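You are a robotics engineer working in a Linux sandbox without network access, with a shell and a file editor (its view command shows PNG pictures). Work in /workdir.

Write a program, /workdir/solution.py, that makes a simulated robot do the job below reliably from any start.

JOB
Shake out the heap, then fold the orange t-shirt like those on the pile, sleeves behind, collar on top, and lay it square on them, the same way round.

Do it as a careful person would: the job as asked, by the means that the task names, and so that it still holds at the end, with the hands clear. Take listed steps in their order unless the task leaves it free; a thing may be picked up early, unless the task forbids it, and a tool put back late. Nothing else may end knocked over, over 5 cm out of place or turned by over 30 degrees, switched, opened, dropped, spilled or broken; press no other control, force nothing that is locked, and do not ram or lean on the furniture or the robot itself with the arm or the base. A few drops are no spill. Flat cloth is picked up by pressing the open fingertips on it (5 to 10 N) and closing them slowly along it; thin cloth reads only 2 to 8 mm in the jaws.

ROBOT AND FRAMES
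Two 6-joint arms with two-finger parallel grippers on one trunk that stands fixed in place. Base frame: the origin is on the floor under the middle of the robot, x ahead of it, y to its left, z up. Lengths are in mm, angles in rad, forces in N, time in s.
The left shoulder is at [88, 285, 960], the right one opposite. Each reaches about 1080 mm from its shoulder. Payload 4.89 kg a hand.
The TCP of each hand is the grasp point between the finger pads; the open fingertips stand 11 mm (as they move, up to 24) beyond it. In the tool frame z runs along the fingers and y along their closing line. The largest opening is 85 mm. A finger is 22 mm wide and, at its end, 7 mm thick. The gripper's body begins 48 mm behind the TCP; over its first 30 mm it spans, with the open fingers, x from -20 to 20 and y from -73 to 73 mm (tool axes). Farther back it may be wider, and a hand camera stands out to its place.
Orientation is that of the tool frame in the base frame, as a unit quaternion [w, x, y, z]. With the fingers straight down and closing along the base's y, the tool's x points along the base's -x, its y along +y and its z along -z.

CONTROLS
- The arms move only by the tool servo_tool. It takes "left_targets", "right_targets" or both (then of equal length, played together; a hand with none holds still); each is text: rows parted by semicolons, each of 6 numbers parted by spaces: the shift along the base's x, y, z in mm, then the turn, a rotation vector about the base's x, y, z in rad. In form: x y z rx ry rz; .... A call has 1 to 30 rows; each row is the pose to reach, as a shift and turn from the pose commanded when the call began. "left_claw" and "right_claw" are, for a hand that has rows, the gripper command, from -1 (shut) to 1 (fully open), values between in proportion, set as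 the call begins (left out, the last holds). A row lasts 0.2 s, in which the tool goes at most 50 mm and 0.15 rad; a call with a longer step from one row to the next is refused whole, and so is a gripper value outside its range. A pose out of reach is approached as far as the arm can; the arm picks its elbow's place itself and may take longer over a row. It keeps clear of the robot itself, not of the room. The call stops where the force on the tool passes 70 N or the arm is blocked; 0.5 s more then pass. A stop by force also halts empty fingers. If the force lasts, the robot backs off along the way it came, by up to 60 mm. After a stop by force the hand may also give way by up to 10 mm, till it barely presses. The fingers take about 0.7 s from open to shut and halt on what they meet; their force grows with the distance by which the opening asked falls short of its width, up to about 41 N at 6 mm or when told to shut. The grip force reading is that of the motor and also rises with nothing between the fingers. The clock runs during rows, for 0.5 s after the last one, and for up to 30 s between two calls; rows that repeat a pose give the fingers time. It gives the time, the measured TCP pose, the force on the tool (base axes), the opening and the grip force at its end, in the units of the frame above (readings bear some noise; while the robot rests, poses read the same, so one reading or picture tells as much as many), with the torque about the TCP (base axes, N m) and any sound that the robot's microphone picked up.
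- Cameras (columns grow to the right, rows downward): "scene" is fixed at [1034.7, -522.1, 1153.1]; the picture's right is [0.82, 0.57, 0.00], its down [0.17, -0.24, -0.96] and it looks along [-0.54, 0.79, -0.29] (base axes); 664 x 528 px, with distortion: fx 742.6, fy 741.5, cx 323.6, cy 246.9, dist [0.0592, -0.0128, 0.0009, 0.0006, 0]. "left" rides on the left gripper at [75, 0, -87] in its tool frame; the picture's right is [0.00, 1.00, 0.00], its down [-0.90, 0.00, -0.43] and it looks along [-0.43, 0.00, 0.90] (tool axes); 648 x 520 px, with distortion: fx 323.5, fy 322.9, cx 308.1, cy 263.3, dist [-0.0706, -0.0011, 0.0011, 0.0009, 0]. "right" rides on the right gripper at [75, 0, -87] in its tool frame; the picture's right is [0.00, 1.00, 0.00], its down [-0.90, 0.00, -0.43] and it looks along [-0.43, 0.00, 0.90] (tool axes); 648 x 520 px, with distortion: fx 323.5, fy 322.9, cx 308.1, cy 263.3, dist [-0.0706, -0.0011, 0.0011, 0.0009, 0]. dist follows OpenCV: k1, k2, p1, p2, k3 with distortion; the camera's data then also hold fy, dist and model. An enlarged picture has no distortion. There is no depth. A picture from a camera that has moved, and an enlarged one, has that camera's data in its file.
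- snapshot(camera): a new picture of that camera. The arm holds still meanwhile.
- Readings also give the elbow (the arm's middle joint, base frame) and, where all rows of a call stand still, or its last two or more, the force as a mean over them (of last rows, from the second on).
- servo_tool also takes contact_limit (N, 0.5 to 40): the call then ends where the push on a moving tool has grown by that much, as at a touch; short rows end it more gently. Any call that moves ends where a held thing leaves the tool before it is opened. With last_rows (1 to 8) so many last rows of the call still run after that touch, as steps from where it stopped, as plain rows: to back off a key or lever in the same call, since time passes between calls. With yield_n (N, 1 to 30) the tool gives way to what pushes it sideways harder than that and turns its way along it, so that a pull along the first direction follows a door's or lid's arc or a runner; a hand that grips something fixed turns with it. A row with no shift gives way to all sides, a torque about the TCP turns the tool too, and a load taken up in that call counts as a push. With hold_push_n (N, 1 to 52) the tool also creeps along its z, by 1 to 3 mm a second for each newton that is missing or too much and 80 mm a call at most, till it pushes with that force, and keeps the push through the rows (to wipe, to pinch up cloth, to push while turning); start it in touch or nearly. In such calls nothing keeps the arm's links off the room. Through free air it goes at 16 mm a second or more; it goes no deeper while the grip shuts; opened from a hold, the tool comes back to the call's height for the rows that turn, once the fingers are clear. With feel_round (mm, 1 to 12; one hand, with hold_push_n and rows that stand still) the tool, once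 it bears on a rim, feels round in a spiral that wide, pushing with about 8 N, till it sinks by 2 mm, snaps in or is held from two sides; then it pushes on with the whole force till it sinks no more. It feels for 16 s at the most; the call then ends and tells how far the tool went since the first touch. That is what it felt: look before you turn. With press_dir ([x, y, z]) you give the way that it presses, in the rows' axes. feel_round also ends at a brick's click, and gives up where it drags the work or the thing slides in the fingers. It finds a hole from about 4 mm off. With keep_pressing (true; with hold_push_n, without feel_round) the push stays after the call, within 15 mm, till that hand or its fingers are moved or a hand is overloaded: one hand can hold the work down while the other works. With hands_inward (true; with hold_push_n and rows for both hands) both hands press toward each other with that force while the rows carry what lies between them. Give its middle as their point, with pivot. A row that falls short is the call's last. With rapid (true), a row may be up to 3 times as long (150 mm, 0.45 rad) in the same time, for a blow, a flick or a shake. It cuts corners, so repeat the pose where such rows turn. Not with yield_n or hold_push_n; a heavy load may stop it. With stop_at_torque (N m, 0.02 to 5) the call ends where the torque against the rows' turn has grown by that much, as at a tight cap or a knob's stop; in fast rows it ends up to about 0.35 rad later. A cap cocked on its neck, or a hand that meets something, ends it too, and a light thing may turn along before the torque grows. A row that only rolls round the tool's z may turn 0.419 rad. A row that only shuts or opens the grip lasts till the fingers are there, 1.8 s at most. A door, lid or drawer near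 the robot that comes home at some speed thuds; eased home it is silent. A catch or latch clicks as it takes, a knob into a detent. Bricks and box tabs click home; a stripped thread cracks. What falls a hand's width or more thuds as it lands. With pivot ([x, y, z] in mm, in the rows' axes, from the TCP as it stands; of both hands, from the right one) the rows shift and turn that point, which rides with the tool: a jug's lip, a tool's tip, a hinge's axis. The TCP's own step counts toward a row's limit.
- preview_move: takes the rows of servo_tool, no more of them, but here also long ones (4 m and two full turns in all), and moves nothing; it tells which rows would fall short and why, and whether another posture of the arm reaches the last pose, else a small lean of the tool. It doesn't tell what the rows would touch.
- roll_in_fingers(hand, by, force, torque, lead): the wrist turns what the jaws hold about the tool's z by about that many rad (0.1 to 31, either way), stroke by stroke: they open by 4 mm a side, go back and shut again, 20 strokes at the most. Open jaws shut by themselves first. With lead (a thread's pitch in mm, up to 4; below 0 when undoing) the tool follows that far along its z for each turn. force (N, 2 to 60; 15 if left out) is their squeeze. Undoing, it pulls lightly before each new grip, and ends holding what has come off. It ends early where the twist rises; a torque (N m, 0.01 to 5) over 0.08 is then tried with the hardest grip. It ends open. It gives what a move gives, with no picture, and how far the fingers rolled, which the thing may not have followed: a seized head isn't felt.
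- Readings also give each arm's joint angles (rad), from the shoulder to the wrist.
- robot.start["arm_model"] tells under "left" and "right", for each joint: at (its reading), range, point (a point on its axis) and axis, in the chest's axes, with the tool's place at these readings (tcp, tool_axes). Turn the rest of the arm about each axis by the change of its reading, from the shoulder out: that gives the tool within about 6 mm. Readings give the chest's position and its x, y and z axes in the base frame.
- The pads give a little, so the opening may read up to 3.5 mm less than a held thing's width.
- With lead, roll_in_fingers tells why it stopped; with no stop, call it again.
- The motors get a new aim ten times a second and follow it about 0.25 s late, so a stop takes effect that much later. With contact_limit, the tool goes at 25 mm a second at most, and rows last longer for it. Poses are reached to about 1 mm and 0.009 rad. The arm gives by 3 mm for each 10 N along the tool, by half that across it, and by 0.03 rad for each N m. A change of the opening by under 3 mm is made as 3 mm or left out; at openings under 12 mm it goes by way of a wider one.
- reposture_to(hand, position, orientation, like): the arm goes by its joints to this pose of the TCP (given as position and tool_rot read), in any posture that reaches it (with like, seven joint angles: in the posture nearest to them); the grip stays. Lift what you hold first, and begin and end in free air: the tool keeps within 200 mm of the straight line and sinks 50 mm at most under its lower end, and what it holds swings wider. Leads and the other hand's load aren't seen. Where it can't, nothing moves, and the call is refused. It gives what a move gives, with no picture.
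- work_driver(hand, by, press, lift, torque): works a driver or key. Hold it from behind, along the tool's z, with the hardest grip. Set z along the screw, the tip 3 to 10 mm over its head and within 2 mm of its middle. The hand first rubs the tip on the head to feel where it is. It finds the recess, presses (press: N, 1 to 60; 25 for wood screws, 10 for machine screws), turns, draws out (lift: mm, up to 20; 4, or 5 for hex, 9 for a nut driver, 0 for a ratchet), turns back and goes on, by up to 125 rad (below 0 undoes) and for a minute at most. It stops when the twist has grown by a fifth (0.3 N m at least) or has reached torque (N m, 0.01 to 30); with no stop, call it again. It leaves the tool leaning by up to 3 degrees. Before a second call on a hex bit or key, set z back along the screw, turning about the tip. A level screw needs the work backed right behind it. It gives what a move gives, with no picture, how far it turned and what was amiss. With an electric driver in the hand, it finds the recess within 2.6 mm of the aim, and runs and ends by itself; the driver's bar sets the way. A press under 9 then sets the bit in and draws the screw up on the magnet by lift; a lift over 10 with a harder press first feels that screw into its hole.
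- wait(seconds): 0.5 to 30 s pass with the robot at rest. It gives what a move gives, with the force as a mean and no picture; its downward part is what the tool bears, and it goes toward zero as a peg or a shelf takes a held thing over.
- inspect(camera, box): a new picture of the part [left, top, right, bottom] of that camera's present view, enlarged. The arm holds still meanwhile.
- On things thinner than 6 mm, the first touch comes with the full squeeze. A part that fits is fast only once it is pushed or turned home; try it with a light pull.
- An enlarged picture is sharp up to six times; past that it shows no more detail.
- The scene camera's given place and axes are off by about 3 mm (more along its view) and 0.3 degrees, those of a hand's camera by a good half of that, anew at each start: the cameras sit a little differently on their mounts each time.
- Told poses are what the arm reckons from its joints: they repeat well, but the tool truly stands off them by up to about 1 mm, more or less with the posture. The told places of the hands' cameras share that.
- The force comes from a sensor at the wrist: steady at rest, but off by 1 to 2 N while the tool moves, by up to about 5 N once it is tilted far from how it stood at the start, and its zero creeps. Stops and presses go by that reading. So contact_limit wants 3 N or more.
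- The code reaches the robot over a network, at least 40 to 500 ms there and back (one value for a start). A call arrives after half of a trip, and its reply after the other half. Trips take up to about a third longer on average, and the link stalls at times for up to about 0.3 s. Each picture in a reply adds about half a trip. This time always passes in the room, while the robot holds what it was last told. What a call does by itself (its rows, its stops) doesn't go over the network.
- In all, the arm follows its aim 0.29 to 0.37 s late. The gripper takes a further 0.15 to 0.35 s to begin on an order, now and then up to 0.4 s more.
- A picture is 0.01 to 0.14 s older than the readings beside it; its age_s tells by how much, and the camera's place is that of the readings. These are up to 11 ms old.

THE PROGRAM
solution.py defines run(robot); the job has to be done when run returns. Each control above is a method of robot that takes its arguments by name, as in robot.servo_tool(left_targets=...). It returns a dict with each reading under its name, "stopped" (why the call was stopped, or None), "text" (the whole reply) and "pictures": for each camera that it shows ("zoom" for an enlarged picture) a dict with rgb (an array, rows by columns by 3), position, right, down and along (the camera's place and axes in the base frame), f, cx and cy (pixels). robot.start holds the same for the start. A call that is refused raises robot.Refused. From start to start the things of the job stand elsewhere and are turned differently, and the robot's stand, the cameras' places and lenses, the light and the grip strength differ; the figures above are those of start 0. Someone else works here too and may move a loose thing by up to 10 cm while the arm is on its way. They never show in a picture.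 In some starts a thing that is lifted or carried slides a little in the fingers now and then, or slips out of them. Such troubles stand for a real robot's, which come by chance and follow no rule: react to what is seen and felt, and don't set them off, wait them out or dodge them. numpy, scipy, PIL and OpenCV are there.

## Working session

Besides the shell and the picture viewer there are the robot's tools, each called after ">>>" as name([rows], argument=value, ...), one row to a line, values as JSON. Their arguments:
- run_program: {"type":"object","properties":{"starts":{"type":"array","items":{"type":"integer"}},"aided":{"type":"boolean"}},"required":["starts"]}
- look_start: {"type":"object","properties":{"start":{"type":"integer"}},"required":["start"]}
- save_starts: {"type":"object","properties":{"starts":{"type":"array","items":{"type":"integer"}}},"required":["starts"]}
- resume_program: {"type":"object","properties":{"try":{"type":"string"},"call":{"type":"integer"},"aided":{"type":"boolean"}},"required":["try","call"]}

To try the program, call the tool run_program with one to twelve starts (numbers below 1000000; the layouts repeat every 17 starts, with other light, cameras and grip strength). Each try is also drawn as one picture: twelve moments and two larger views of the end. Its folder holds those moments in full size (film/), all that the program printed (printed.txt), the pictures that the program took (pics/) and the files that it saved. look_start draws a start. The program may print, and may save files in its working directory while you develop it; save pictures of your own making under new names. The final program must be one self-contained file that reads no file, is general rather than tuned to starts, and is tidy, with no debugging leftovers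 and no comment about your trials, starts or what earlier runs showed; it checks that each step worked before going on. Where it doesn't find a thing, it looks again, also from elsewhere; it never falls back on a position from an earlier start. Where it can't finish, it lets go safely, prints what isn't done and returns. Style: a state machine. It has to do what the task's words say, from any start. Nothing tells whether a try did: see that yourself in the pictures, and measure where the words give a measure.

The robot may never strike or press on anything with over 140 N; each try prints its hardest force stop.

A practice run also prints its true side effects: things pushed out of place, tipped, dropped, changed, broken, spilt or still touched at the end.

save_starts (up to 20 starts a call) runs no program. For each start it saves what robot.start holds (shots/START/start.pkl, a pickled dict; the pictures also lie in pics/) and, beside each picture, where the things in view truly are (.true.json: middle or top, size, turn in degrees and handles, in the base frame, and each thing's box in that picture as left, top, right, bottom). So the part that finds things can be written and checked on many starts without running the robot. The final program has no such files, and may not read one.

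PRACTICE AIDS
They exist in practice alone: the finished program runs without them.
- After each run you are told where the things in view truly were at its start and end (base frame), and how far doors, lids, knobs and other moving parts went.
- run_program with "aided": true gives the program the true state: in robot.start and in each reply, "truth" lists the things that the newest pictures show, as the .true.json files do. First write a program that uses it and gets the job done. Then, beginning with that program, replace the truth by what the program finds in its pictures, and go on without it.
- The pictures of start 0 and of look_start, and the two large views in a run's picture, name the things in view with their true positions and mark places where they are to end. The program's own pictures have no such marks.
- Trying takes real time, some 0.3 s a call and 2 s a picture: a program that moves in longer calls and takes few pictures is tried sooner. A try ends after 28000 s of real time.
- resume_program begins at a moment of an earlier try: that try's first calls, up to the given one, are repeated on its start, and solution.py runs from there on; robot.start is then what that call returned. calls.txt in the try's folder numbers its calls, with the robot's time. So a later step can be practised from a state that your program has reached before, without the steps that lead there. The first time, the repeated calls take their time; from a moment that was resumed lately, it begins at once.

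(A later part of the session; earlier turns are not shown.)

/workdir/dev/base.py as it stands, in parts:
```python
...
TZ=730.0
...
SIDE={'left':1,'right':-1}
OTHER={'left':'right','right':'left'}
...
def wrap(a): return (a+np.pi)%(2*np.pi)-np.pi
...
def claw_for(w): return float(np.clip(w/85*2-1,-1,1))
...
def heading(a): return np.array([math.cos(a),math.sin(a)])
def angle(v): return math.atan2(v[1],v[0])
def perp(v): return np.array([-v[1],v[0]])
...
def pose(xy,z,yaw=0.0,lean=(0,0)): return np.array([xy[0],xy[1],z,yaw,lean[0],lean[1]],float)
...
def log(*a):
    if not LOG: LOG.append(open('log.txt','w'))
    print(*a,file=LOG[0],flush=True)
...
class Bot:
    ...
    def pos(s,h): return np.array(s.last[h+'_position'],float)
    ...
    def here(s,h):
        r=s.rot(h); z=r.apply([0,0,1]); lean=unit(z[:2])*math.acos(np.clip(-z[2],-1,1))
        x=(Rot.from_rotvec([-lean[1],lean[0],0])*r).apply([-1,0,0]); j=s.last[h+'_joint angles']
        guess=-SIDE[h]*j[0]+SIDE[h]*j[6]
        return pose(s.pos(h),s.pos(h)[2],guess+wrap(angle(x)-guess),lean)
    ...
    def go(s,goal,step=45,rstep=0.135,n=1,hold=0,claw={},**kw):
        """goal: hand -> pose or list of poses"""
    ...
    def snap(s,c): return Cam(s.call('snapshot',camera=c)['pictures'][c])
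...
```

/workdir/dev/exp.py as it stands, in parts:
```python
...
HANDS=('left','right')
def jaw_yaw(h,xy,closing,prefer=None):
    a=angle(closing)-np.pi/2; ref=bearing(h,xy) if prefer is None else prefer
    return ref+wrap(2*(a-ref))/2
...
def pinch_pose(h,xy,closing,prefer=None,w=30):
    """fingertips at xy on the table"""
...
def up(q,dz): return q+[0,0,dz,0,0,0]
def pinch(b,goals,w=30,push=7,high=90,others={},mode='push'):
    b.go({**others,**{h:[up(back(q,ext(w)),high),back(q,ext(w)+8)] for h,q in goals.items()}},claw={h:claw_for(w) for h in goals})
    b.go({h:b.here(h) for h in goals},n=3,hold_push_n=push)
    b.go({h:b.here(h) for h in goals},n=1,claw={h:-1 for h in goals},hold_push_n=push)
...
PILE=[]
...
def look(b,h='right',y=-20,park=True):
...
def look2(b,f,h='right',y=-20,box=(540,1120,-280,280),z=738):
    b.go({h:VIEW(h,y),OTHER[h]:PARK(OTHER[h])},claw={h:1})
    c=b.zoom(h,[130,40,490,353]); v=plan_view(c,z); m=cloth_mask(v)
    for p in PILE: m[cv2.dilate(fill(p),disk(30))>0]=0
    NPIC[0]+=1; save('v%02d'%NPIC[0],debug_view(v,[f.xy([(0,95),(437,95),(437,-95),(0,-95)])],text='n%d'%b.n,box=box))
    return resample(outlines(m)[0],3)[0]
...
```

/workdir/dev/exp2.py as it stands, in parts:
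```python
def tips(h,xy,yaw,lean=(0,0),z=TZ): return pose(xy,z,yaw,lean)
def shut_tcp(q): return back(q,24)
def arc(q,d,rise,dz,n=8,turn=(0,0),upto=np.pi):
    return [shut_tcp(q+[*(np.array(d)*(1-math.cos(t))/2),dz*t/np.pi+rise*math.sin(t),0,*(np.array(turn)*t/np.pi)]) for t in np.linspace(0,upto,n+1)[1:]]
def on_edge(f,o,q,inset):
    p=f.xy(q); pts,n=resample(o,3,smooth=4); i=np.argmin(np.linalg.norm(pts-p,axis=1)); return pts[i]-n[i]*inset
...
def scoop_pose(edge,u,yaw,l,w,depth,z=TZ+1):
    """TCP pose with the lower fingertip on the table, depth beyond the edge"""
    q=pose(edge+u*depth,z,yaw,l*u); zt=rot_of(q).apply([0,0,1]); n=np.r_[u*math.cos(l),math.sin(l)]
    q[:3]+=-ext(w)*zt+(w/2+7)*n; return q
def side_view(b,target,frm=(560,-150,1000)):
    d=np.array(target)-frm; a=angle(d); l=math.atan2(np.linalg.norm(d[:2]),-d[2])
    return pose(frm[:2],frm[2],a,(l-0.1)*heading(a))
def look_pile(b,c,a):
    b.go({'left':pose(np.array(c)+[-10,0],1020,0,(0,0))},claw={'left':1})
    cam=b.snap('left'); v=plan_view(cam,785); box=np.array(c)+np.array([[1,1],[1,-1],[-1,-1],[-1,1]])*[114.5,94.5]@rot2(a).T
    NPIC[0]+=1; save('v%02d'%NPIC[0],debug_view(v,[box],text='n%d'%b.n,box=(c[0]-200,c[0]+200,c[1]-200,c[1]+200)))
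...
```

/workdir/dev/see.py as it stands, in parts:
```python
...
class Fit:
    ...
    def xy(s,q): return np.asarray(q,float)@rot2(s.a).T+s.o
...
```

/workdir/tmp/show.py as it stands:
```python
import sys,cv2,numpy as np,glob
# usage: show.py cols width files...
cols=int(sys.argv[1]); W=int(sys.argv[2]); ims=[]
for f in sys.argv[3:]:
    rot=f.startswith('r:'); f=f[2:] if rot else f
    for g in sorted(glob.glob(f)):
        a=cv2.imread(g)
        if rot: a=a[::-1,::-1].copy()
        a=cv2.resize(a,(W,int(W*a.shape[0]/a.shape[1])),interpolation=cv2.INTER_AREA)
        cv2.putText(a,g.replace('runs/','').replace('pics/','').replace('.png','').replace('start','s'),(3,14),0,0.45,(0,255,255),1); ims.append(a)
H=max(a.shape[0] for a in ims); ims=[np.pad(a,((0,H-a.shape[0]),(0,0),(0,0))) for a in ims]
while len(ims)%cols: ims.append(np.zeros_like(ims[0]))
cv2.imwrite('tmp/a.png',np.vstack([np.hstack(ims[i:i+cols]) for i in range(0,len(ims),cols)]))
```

```bash
cd /workdir; cut -c1-220 runs/009_start9/log.txt; python3 tmp/show.py 5 380 'runs/009_start9/v0*.png'; cp tmp/a.png tmp/b.png; python3 tmp/show.py 4 480 'runs/009_start9/pics/*scene.png' 'runs/009_start9/pics/*right.png' 'runs/009_start9/pics/*left.png'
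```

```text
wall 1798196830.992063
1 servo real 1 t 88.6  L [560, 380, 950] y-0.00 l0.00 F[0.9, -0.3, -0.2] w40.0 R [640, -20, 1200] y0.00 l0.13 F[-0.1, 0.5, -0.1] w85.2
   truth {'centre': [852, -3, 733], 'top_z': 757, 'own_corners': [[625, 135, 743], [632, -175, 740], [970, -238, 737], [922, 204, 734]], 'lies_open': 0.95, 'neck': [1043, 7, 732]}
look n2 m0.83 c0.98 o116 w2800 a-177 [1066, 3]
fit 3.1817361253383725 [1065.89163948    3.19113267]
3 servo real 4 t 93.4  L [650, -167, 761] y0.04 l0.25 F[0.9, -0.3, -1.1] w26.0 R [929, -220, 761] y0.04 l0.29 F[0.1, 0.5, -0.4] w25.5
4 servo real 9 t 95.1  L [652, -166, 757] y0.04 l0.25 F[-0.6, -0.3, 8.5] w26.0 R [931, -219, 757] y0.04 l0.29 F[-1.7, 0.3, 7.1] w25.5
5 servo real 18 t 97.5  L [652, -166, 758] y0.04 l0.25 F[1.8, -0.3, 6.6] w2.5 R [932, -219, 757] y0.04 l0.30 F[0.2, 1.9, 7.0] w2.0
6 servo real 34 t 101.8  L [646, -55, 760] y0.05 l0.25 F[1.3, -0.6, 2.1] w2.5 R [918, 20, 765] y0.04 l0.30 F[0.0, 0.6, 0.4] w2.0
   truth {'centre': [848, 17, 736], 'top_z': 772, 'own_corners': [[625, 126, 744], [631, -62, 743], [929, 3, 750], [926, 201, 733]], 'lies_open': 0.72, 'neck': [1041, 0, 732]}
8 servo real 47 t 105.3  L [646, -55, 819] y0.05 l0.25 F[2.1, -0.4, -1.5] w30.5 R [917, 20, 825] y0.04 l0.30 F[0.2, 1.1, -0.2] w30.0
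9 servo real 50 t 108.6  L [560, 380, 949] y-0.01 l0.00 F[1.1, -0.8, -0.3] w30.5 R [640, -20, 1200] y-0.01 l0.13 F[0.3, 0.6, -0.5] w84.8
   truth {'centre': [847, 14, 736], 'top_z': 774, 'own_corners': [[617, 116, 743], [626, -62, 741], [920, -5, 754], [926, 201, 733]], 'lies_open': 0.73, 'neck': [1041, 0, 732]}
11 servo real 54 t 112.7  L [909, 208, 761] y0.04 l0.30 F[1.5, -0.3, -0.7] w26.5 R [646, 115, 761] y0.04 l0.25 F[0.4, 1.1, 0.6] w26.5
12 servo real 60 t 114.3  L [912, 208, 757] y0.04 l0.30 F[-0.7, 0.2, 8.3] w26.5 R [648, 116, 758] y0.04 l0.25 F[-1.5, 0.5, 6.7] w26.5
13 servo real 69 t 116.6  L [912, 207, 758] y0.04 l0.31 F[1.1, -0.8, 8.4] w2.5 R [649, 116, 758] y0.04 l0.25 F[-0.5, -1.0, 7.2] w2.5
14 servo real 85 t 120.8  L [919, -24, 764] y0.04 l0.30 F[0.5, -0.4, 1.1] w2.5 R [643, 28, 761] y0.04 l0.25 F[0.2, 2.0, 2.5] w2.5
   truth {'centre': [844, -11, 737], 'top_z': 766, 'own_corners': [[618, 24, 750], [621, -49, 742], [927, -3, 734], [938, -18, 740]], 'lies_open': 0.52, 'neck': [1038, 1, 732]}
16 servo real 102 t 124.3  L [919, -25, 823] y0.04 l0.30 F[1.4, -0.7, -0.5] w30.5 R [643, 27, 819] y0.04 l0.25 F[0.4, 0.8, 0.0] w30.5
17 servo real 106 t 128.9  L [561, 380, 950] y0.00 l0.01 F[0.5, -1.0, 0.0] w30.5 R [640, -20, 1200] y-0.00 l0.13 F[-0.2, 0.6, -0.3] w85.2
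   truth {'centre': [844, -8, 738], 'top_z': 772, 'own_corners': [[616, 35, 746], [620, -42, 742], [929, -4, 737], [933, -17, 750]], 'lies_open': 0.53, 'neck': [1038, 1, 732]}
19 servo real 113 t 134.5  L [627, 57, 761] y-1.53 l0.00 F[0.9, 0.3, 0.5] w30.5 R [628, -86, 761] y1.61 l0.00 F[-0.2, 0.6, 0.5] w30.0
20 servo real 118 t 136.2  L [627, 57, 757] y-1.53 l0.00 F[0.6, 0.6, 7.5] w30.8 R [629, -86, 757] y1.61 l0.00 F[0.1, 0.2, 7.8] w30.5
21 servo real 126 t 138.0  L [628, 58, 758] y-1.53 l0.00 F[2.0, 1.4, 7.8] w2.5 R [628, -86, 758] y1.61 l0.01 F[-0.7, 0.1, 8.3] w2.5
22 servo real 147 t 143.2  L [990, 72, 774] y-1.53 l0.44 F[2.0, 0.7, -0.5] w2.5 R [996, -71, 774] y1.61 l0.45 F[-0.1, 1.0, 1.1] w2.5
23 servo real 160 t 146.3  L [989, 72, 833] y-1.53 l0.44 F[1.3, 0.4, -0.9] w30.5 R [996, -71, 834] y1.61 l0.45 F[-0.7, 1.4, -0.6] w30.5
24 servo real 169 t 149.9  L [560, 381, 951] y0.00 l0.01 F[1.4, -0.2, 0.2] w30.5 R [640, -20, 1201] y-0.00 l0.14 F[0.4, 0.3, -0.3] w85.2
   truth {'centre': [920, -5, 744], 'top_z': 787, 'own_corners': [[1036, 53, 750], [1017, -30, 766], [916, -4, 737], [923, -18, 748]], 'lies_open': 0.26, 'neck': [1025, -2, 732]}
   truth {'centre': [920, -5, 744], 'top_z': 787, 'own_corners': [[1036, 53, 750], [1017, -30, 766], [916, -4, 737], [923, -18, 748]], 'lies_open': 0.26, 'neck': [1025, -2, 732]}
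edge [821.48692057  -6.21065226] 186.80521113482877
27 servo real 174 t 155.1  L [839, -6, 767] y-1.53 l0.30 F[1.1, 0.5, -0.3] w50.5 R [560, -380, 950] y0.01 l0.01 F[0.0, 0.4, -0.3] w85.2
28 servo real 180 t 156.8 stopped in row 1 (left hand): the force on the tool changed by as much as was asked; the c L [837, -6, 759] y-1.53 l0.30 F[1.5, -0.4, 1.1] w50.5
   text stopped in row 1 (left hand): the force on the tool changed by as much as was asked; the commanded pose now lies on the row's line, as far along as the tool got
dz -1.3704356149684145
29 servo real 194 t 159.5  L [838, -6, 759] y-1.53 l0.30 F[1.1, -0.3, 0.5] w5.2
   truth {'centre': [916, -4, 743], 'top_z': 782, 'own_corners': [[1031, 55, 746], [1020, -33, 761], [914, -4, 738], [917, -17, 746]], 'lies_open': 0.26, 'neck': [1024, -2, 732]}
31 servo real 219 t 163.6  L [971, 0, 1052] y-1.53 l0.58 F[1.5, -0.2, -1.4] w4.8
   truth {'centre': [986, -13, 943], 'top_z': 1059, 'own_corners': [[1019, 41, 817], [1003, -59, 835], [998, -19, 945], [1011, -35, 946]], 'lies_open': 0.11, 'neck': [1014, -47, 846]}
33 servo real 253 t 170.7  L [908, 550, 1051] y1.62 l0.04 F[0.9, 0.1, -1.1] w4.5 R [620, 59, 999] y1.04 l1.30 F[-1.8, -0.5, 4.5] w85.2
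   truth {'centre': [911, 549, 931], 'top_z': 1054, 'own_corners': [[868, 500, 818], [877, 602, 812], [910, 550, 920], [898, 569, 915]], 'lies_open': 0.11, 'neck': [905, 560, 834]}
   truth {'centre': [911, 547, 931], 'top_z': 1054, 'own_corners': [[866, 495, 819], [874, 598, 811], [911, 549, 920], [898, 568, 915]], 'lies_open': 0.12, 'neck': [907, 558, 834]}
36 servo real 270 t 174.4  L [812, 545, 936] y1.62 l0.24 F[0.9, 0.1, -0.4] w4.0
   truth {'centre': [850, 547, 826], 'top_z': 937, 'own_corners': [[843, 497, 773], [862, 599, 773], [865, 549, 804], [851, 559, 795]], 'lies_open': 0.15, 'neck': [888, 555, 773]}
38 servo real 290 t 178.4  L [678, 539, 805] y1.63 l0.80 F[1.9, -0.2, -1.8] w4.0
   truth {'centre': [789, 544, 792], 'top_z': 828, 'own_corners': [[840, 496, 773], [862, 604, 773], [811, 546, 804], [822, 555, 791]], 'lies_open': 0.26, 'neck': [867, 554, 773]}
40 servo real 304 t 181.8  L [608, 535, 885] y1.63 l0.80 F[2.0, 1.0, -1.4] w26.0
   truth {'centre': [791, 543, 792], 'top_z': 826, 'own_corners': [[839, 496, 773], [862, 604, 773], [815, 546, 805], [823, 555, 790]], 'lies_open': 0.26, 'neck': [867, 554, 773]}
   truth {'centre': [791, 543, 792], 'top_z': 826, 'own_corners': [[839, 496, 773], [862, 604, 773], [815, 546, 805], [823, 555, 790]], 'lies_open': 0.26, 'neck': [867, 554, 773]}
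43 servo real 308 t 186.9  L [778, 544, 1020] y0.00 l0.01 F[1.2, 0.5, -0.5] w85.2
   truth {'centre': [791, 543, 792], 'top_z': 826, 'own_corners': [[839, 496, 773], [862, 604, 773], [815, 546, 805], [823, 555, 790]], 'lies_open': 0.26, 'neck': [867, 554, 773]}
```

View /workdir/tmp/b.png

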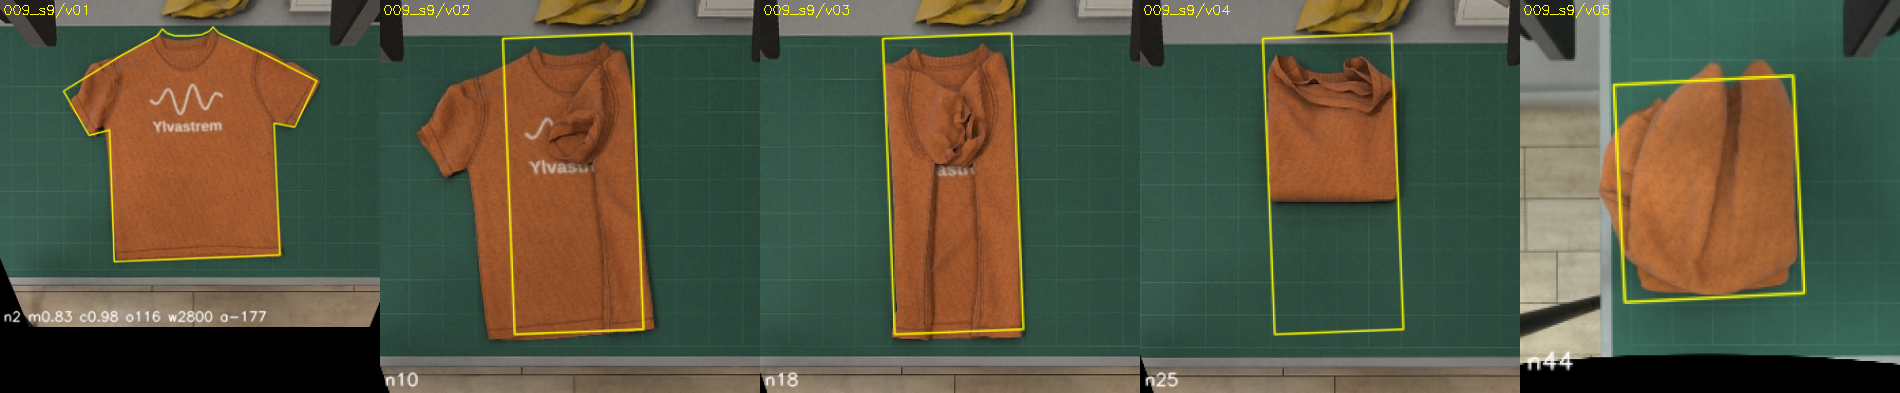

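View /workdir/tmp/a.png

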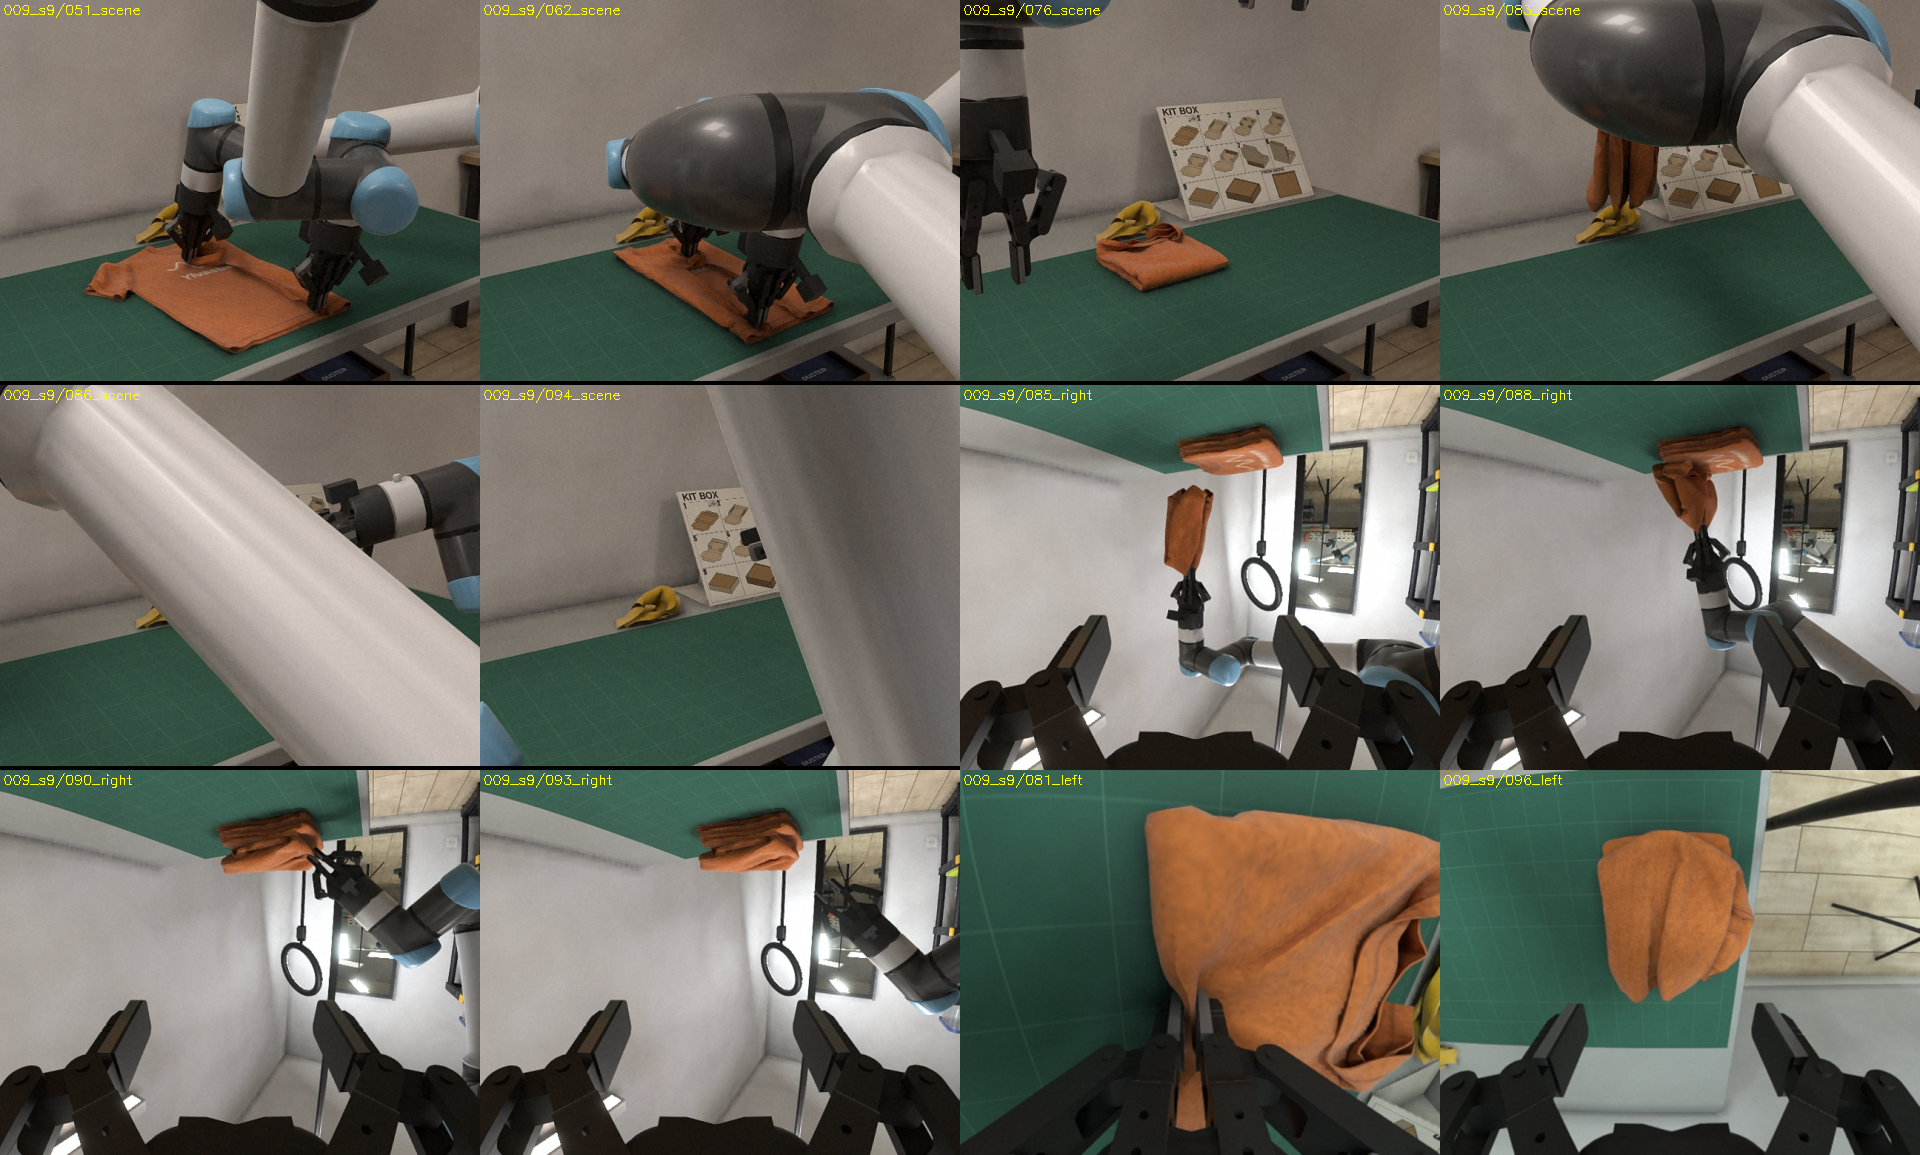

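```bash
cd /workdir && cat >> dev/exp2.py <<'E'
def wipe(b,ways,w=24,far=45,dz=60,sink=0):
    g={h:b.here(h) for h in ways}
    b.go({h:[g[h]]*3+[g[h]+[*(ways[h]*far),-sink,0,0,0],g[h]+[*(ways[h]*(far+15)),dz,0,0,0]] for h in ways},claw={h:claw_for(w) for h in ways},step=[45,45,45,20,45])
def side3(b,f,o,s,F=95,w=26):
    across=f.xy((0,s))-f.o; far='left' if across[1]>0 else 'right'; near=OTHER[far]; u=-heading(f.a); yaw=angle(u)
    p={far:on_edge(f,o,(98,s*218),8),near:on_edge(f,o,(415,s*157),8)}
    to={far:f.xy((105,s*(2*F-214-6))),near:f.xy((415,s*(2*F-149+4)))}
    n=f.xy((-0.87,0.49*s))-f.o
    q={far:pinch_pose(far,p[far],n,prefer=yaw-SIDE[far]*1.0),near:tips(near,p[near],yaw,0.25*u)}
    pinch(b,q,w=w,high=70)
    path={h:arc(q[h],to[h]-p[h],0.36*np.linalg.norm(to[h]-p[h]),10 if h==near else 14) for h in HANDS}
    y1=yaw-SIDE[far]*np.pi/2
    for k,r in enumerate(path[far]): r[3]=q[far][3]+(y1-q[far][3])*(k+1)/8*1.6
    b.go(path,step=25); b.snap('scene'); g={h:b.here(h) for h in HANDS}
    b.go({far:[g[far]]*4+[g[far]+[*(-across*20),60,0,0,0]],near:[g[near]]*4+[up(g[near],60)]},claw={h:claw_for(30) for h in HANDS})
def half3(b,f,o,w=40,lat=72):
    q={}; own=f.own(o); u=heading(f.a); d={}; hem=own[np.abs(own[:,1])<60][:,0].max()
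    for h in HANDS:
        s=-SIDE[h]; e=own[(np.abs(own[:,1]-s*lat)<6)][:,0].min()
        q[h]=pinch_pose(h,f.xy((e+14,s*lat)),u,prefer=-SIDE[h]*1.57); d[h]=u*(hem-20-25-(e+14)); log('edge',e,hem)
    pinch(b,q,w=w,high=70)
    b.go({h:arc(q[h],d[h],140,22,10,turn=-q[h][4:]) for h in HANDS},step=35); b.snap('scene')
    wipe(b,{h:u for h in HANDS})
def drag_side(b,edge,u,c,a,l=0.45,w=50,depth=-8,slide=0,W=185,high=16):
    h='left'; y0=jaw_yaw(h,edge,u,0); q=scoop_pose(edge,u,y0,l,w,depth); q0=scoop_pose(edge,u,y0,l,w,depth-slide)
    b.go({h:[up(q0,80),up(q0,6)],'right':side_view(b,(*c,760),(800,-100,1000))},claw={h:claw_for(w)})
    b.go({h:up(q0,-8)},contact_limit=3); dz=b.pos(h)[2]-q0[2]; log('dz',dz)
    if slide: b.go({h:up(q,dz+1.0)},step=10); b.snap('left')
    b.go({h:b.here(h)},n=1,claw={h:-1}); b.snap('left'); b.snap('right')
    v=perp(heading(a)); c=np.array(c); y1=y0+wrap(angle(v)-angle(-u)); lean=-0.8*v
    b.go({h:[shut_tcp(pose(edge-u*30,TZ+14,y0,0.8*u)),shut_tcp(pose(c-v*330,TZ+14,y1,lean)),shut_tcp(pose(c-v*190,TZ+14,y1,lean)),shut_tcp(pose(c-v*125,772+high+8,y1,lean))]},step=30); b.snap('right'); b.snap('left')
    b.go({h:[shut_tcp(pose(c-v*30,772+high,y1,lean))]},step=25); b.snap('right'); b.snap('left')
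    b.go({h:[shut_tcp(pose(c+v*(W/2-20),772+high-4,y1,0.6*lean))]},step=25); b.snap('right')
    g=b.here(h); b.go({h:[g]*3+[g+[*(v*45),5,0,0,0],g+[*(v*50),80,0,0,0]]},claw={h:claw_for(30)}); b.snap('right')
    look_pile(b,c,a)
E
cat > dev/run.py <<'E'
def run(robot):
    b=Bot(robot); log('wall',time.time())
    PILE.append(np.array([[600,400],[1100,400],[1100,700],[600,700.]]))
    f=look(b); o=f.outline
    log('fit',f.a,f.o)
    for s in (1,-1):
        side3(b,f,o,s); o=look2(b,f)
    half3(b,f,o); o=look2(b,f,z=750); b.snap('scene')
    own=f.own(o); m=(own[:,0].max()+own[:,0].min())/2+5; e=own[np.abs(own[:,0]-m)<15][:,1].min(); edge=f.xy((m,e)); log('edge',edge,own.max(0)-own.min(0))
    drag_side(b,edge,perp(heading(f.a)),(788,544),math.radians(3))
E
cat dev/base.py dev/see.py dev/exp.py dev/exp2.py dev/run.py > solution.py; python3 -c "import solution"
cat > tmp/rep.sh <<'E'
#!/bin/bash
# rep.sh run
cd /workdir; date; grep -v '   text' runs/$1/log.txt | sed 's/servo real/r/; s/stopped in row.*the c /STOP /' | cut -c1-200 | awk '!(/truth/ && $0==p){print} {p=$0}' | tail -${2:-100}
python3 tmp/show.py 5 380 "runs/$1/v*.png"; cp tmp/a.png tmp/b.png; python3 tmp/show.py 4 480 "runs/$1/pics/*scene.png" "r:runs/$1/pics/*right.png" "runs/$1/pics/*left.png"
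E
chmod +x tmp/rep.sh
```

```text
(no output)
```

>>> resume_program(try="005_start9", call=28, aided=true)

```text
start 9: the program ran to its end; ended at 180 s after 44 calls; force stops 0; side effects: none; picture: runs/010_start9/film.png
truly, at the start (base frame, mm): orange t-shirt middle [863.0, 207.0, 762.0], its own corners (two of the hem, then the upper outer ends) [[789.0, 235.0, 731.0], [859.0, 213.0, 731.0], [869.0, 97.0, 731.0], [844.0, 300.0, 731.0]], the middle of its top edge [931.0, 153.0, 735.0], 21% lying open; folded orange t-shirt middle [788.0, 544.0, 761.0], turned -87.0 degrees; folded orange t-shirt middle [799.0, 538.0, 740.0], turned -90.0 degrees
truly, at the end (base frame, mm): orange t-shirt middle [787.0, 290.0, 751.0], its own corners (two of the hem, then the upper outer ends) [[725.0, 342.0, 744.0], [759.0, 261.0, 734.0], [806.0, 254.0, 757.0], [788.0, 269.0, 784.0]], the middle of its top edge [855.0, 227.0, 736.0], 20% lying open; folded orange t-shirt middle [797.0, 553.0, 740.0], turned -91.0 degrees; folded orange t-shirt middle [784.0, 579.0, 761.0], turned -88.0 degrees; duster middle [1132.0, -63.0, 747.0], its own corners [[1091.0, 54.0, 732.0], [1140.0, -21.0, 731.0], [1183.0, -157.0, 731.0], [1151.0, 3.0, 733.0]], 22% lying open
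```

```bash
/workdir/tmp/rep.sh 010_start9 | grep -v truth
```

```text
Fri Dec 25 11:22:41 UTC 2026
wall 1798197462.029534
1 r 1 t 88.6  L [560, 380, 950] y-0.00 l0.00 F[0.9, -0.3, -0.2] w40.0 R [640, -20, 1200] y0.00 l0.13 F[-0.1, 0.5, -0.1] w85.2
look n2 m0.83 c0.98 o116 w2800 a-177 [1066, 3]
fit 3.1817361253383725 [1065.89163948    3.19113267]
3 r 4 t 93.4  L [650, -166, 761] y0.04 l0.25 F[1.1, -0.3, -0.5] w26.0 R [973, -223, 762] y1.10 l0.12 F[0.0, 0.6, 0.2] w25.5
4 r 9 t 95.0  L [651, -166, 757] y0.04 l0.25 F[-0.4, 0.2, 8.3] w26.0 R [974, -222, 757] y1.10 l0.12 F[-0.5, -0.1, 6.2] w25.5
5 r 15 t 96.9  L [652, -166, 758] y0.04 l0.26 F[0.4, 1.1, 7.7] w2.5 R [973, -222, 757] y1.10 l0.12 F[-0.7, 0.2, 6.9] w2.5
6 r 29 t 101.2  L [647, -59, 761] y0.04 l0.25 F[1.4, -0.7, 2.5] w2.5 R [959, 26, 764] y1.92 l0.38 F[-1.0, 0.1, 1.5] w2.5
8 r 42 t 104.8  L [647, -59, 819] y0.05 l0.24 F[1.3, 0.0, -1.1] w30.5 R [958, 46, 824] y1.92 l0.44 F[-0.8, 0.2, 1.2] w30.5
9 r 44 t 108.8  L [560, 380, 951] y-0.01 l0.01 F[0.4, -0.1, -0.3] w30.5 R [640, -20, 1200] y-0.00 l0.13 F[0.2, 0.5, -0.1] w84.8
11 r 48 t 113.0  L [948, 193, 762] y-1.02 l0.00 F[0.7, 0.3, 0.2] w26.5 R [638, 114, 761] y0.04 l0.25 F[0.0, 0.4, 0.1] w26.0
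12 r 53 t 114.7  L [948, 193, 756] y-1.02 l0.01 F[1.1, 1.3, 5.4] w26.5 R [640, 115, 757] y0.04 l0.25 F[-1.9, 0.4, 7.6] w26.5
13 r 60 t 116.5  L [948, 192, 756] y-1.02 l0.00 F[0.4, 0.6, 6.3] w2.8 R [641, 114, 758] y0.04 l0.25 F[-1.0, -0.4, 7.3] w2.5
14 r 78 t 120.8  L [962, -31, 766] y-1.84 l0.39 F[-0.4, 0.2, 1.8] w2.5 R [643, 31, 761] y0.04 l0.25 F[0.3, 1.5, 2.0] w2.5
16 r 92 t 124.3  L [963, -51, 825] y-1.84 l0.45 F[0.8, 0.8, -1.9] w30.0 R [642, 31, 820] y0.04 l0.25 F[-0.3, 0.8, -0.6] w30.5
17 r 94 t 128.6  L [560, 380, 950] y0.00 l0.01 F[1.5, -0.6, 0.0] w30.0 R [641, -20, 1200] y-0.00 l0.13 F[0.2, -0.2, -0.1] w85.2
edge 189.05267400107041 450.62765520443077
edge 91.22104292545536 450.62765520443077
19 r 98 t 133.1  L [860, 67, 760] y-1.53 l0.01 F[1.4, 0.3, 0.0] w40.0 R [960, -81, 759] y1.11 l0.28 F[-0.4, 0.5, 1.2] w40.5
20 r 104 t 134.8  L [861, 67, 756] y-1.53 l0.01 F[0.6, 0.1, 6.4] w40.5 R [960, -80, 757] y1.11 l0.28 F[-0.6, 0.4, 4.5] w40.8
21 r 134 t 140.8  L [861, 67, 757] y-1.53 l0.00 F[1.6, 0.1, 7.1] w5.2 R [960, -79, 758] y1.11 l0.28 F[-1.0, 0.5, 6.5] w1.5
22 r 157 t 145.9  L [657, 59, 772] y-1.53 l0.01 F[0.7, 1.0, 2.0] w4.8 R [663, -85, 773] y1.12 l0.00 F[0.4, 0.5, 0.6] w1.5
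24 r 175 t 149.8  L [597, 57, 831] y-1.53 l0.01 F[1.3, -0.8, -0.6] w23.5 R [603, -88, 832] y1.12 l0.00 F[-0.2, 0.5, -0.6] w23.5
25 r 178 t 153.4  L [560, 380, 950] y0.00 l0.00 F[1.4, -0.1, -0.4] w23.5 R [640, -20, 1200] y-0.00 l0.13 F[-0.5, 0.9, -0.8] w85.2
edge [666.92557741 100.56220676] [172.28046222 228.62930347]
28 r 183 t 159.2  L [668, 88, 770] y0.04 l0.45 F[1.3, 0.4, -0.9] w49.5 R [800, -100, 1000] y1.59 l1.11 F[-1.8, -0.5, 5.2] w85.2
29 r 190 t 160.9 STOP L [668, 89, 763] y0.04 l0.45 F[0.5, 0.8, 0.4] w49.5
dz -0.9942738790959993
30 r 202 t 163.5  L [668, 89, 764] y0.04 l0.45 F[0.4, 0.0, 1.3] w7.5
33 r 229 t 169.1 stopped in row 17 (left hand): the arm was blocked (forearm on something outside); the com L [794, 394, 778] y0.05 l0.79 F[1.0, 0.5, -1.9] w7.2
36 r 241 t 171.7 stopped in row 3 (left hand): the arm was blocked (forearm on something outside); the comm L [791, 394, 777] y0.04 l0.79 F[2.1, 1.1, -2.4] w7.2
39 r 254 t 174.3 stopped in row 3 (left hand): the arm was blocked (forearm on something outside); the comm L [787, 396, 774] y0.03 l0.78 F[0.3, 0.6, -2.5] w7.2
41 r 267 t 177.5 stopped in row 6 (left hand): the arm was blocked (forearm on something outside); the comm L [784, 398, 772] y0.02 l0.77 F[1.7, -0.2, -0.2] w30.0
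43 r 276 t 179.5 stopped in row 3 (left hand): the arm was blocked; the commanded pose is now the measured  L [782, 406, 787] y0.01 l0.72 F[1.3, 0.6, -1.1] w85.2
```

View /workdir/tmp/b.png

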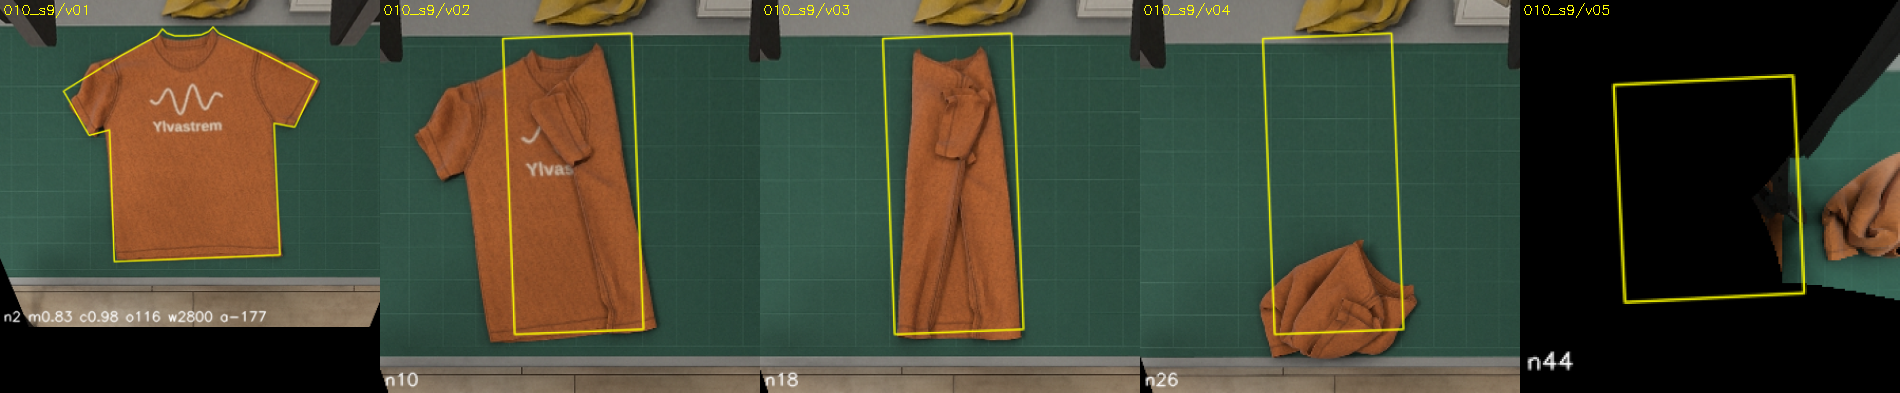

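View /workdir/tmp/a.png

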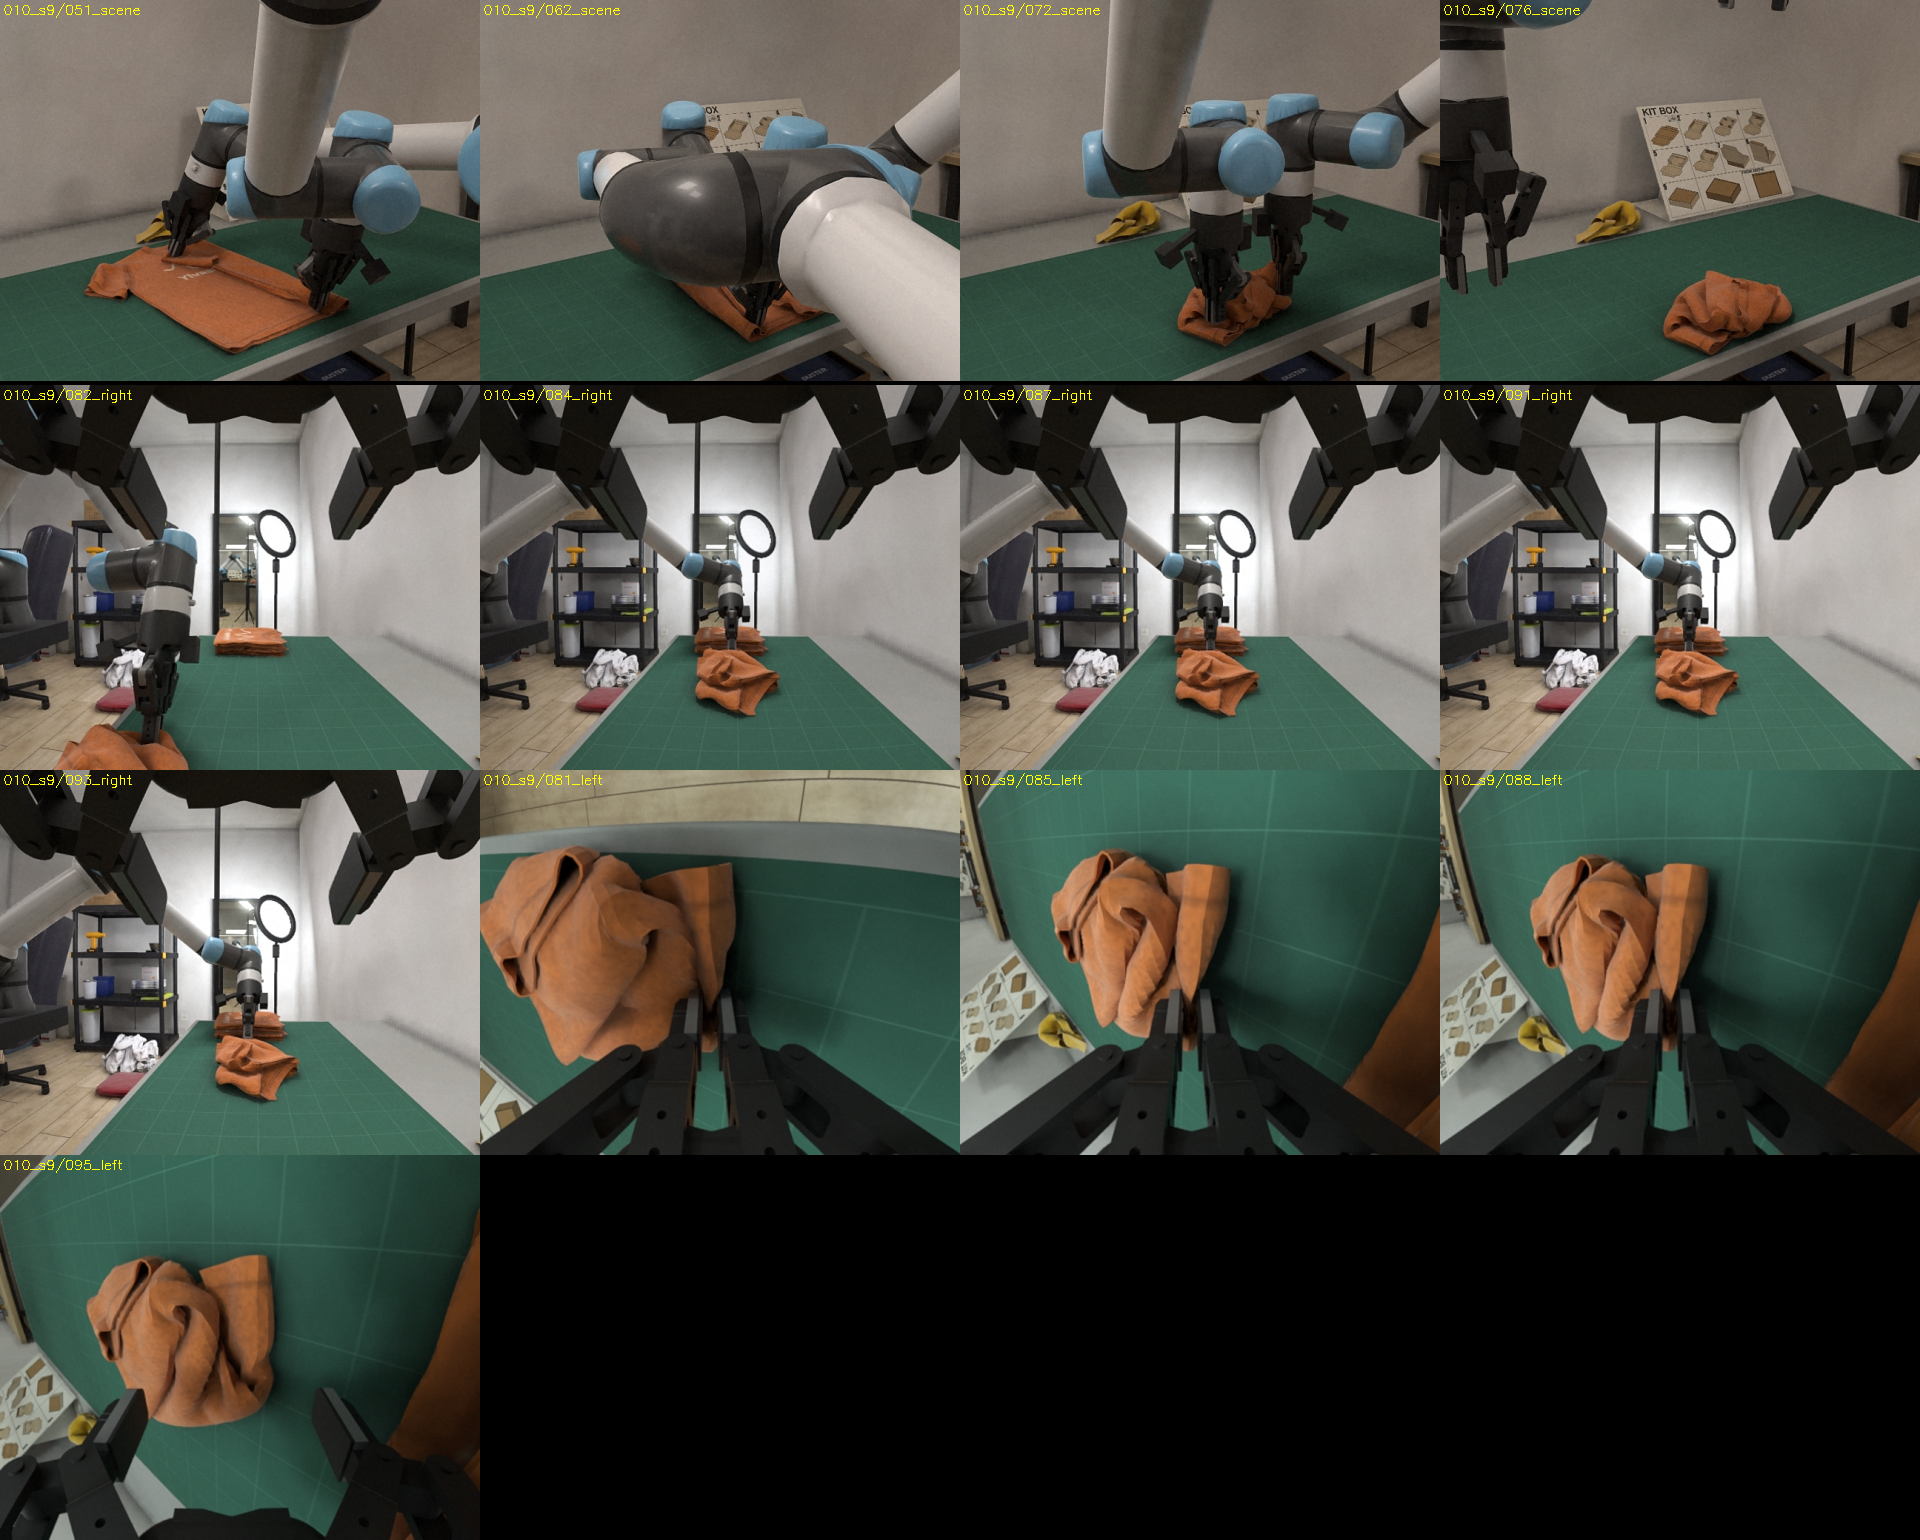

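```bash
cd /workdir && python3 - <<'E'
import json
for s in range(17):
    import glob
    d=json.load(open(glob.glob(f'shots/{s}/pics/*scene.json')[0])); print(s,[round(v) for v in d['position']],d['along'])
E
python3 tmp/show.py 2 900 'runs/009_start9/pics/096_left.png' 'r:runs/010_start9/pics/084_right.png'
```

```text
0 [1035, -522, 1153] [-0.5426, 0.787, -0.2936]
1 [978, -471, 1182] [-0.4598, 0.8337, -0.306]
2 [966, 800, 1129] [-0.5011, -0.8264, -0.2567]
3 [1392, -44, 1152] [-0.9014, 0.3106, -0.3016]
4 [59, 654, 1096] [0.7592, -0.6281, -0.1706]
5 [1054, 690, 1101] [-0.5686, -0.7827, -0.253]
6 [1374, -22, 1059] [-0.9436, 0.2744, -0.1851]
7 [1181, -353, 1168] [-0.6674, 0.6773, -0.3096]
8 [956, -585, 1144] [-0.4498, 0.8428, -0.2955]
9 [75, 491, 1145] [0.8015, -0.5481, -0.2392]
10 [953, -578, 1188] [-0.3822, 0.8806, -0.2801]
11 [982, -568, 1049] [-0.4532, 0.8806, -0.1387]
12 [1102, -516, 1136] [-0.6234, 0.7335, -0.2708]
13 [1206, 627, 1229] [-0.6866, -0.587, -0.4289]
14 [135, 792, 1061] [0.6889, -0.7114, -0.1387]
15 [361, -488, 1111] [0.4299, 0.8785, -0.2083]
16 [912, -540, 1240] [-0.377, 0.8486, -0.3711]
```

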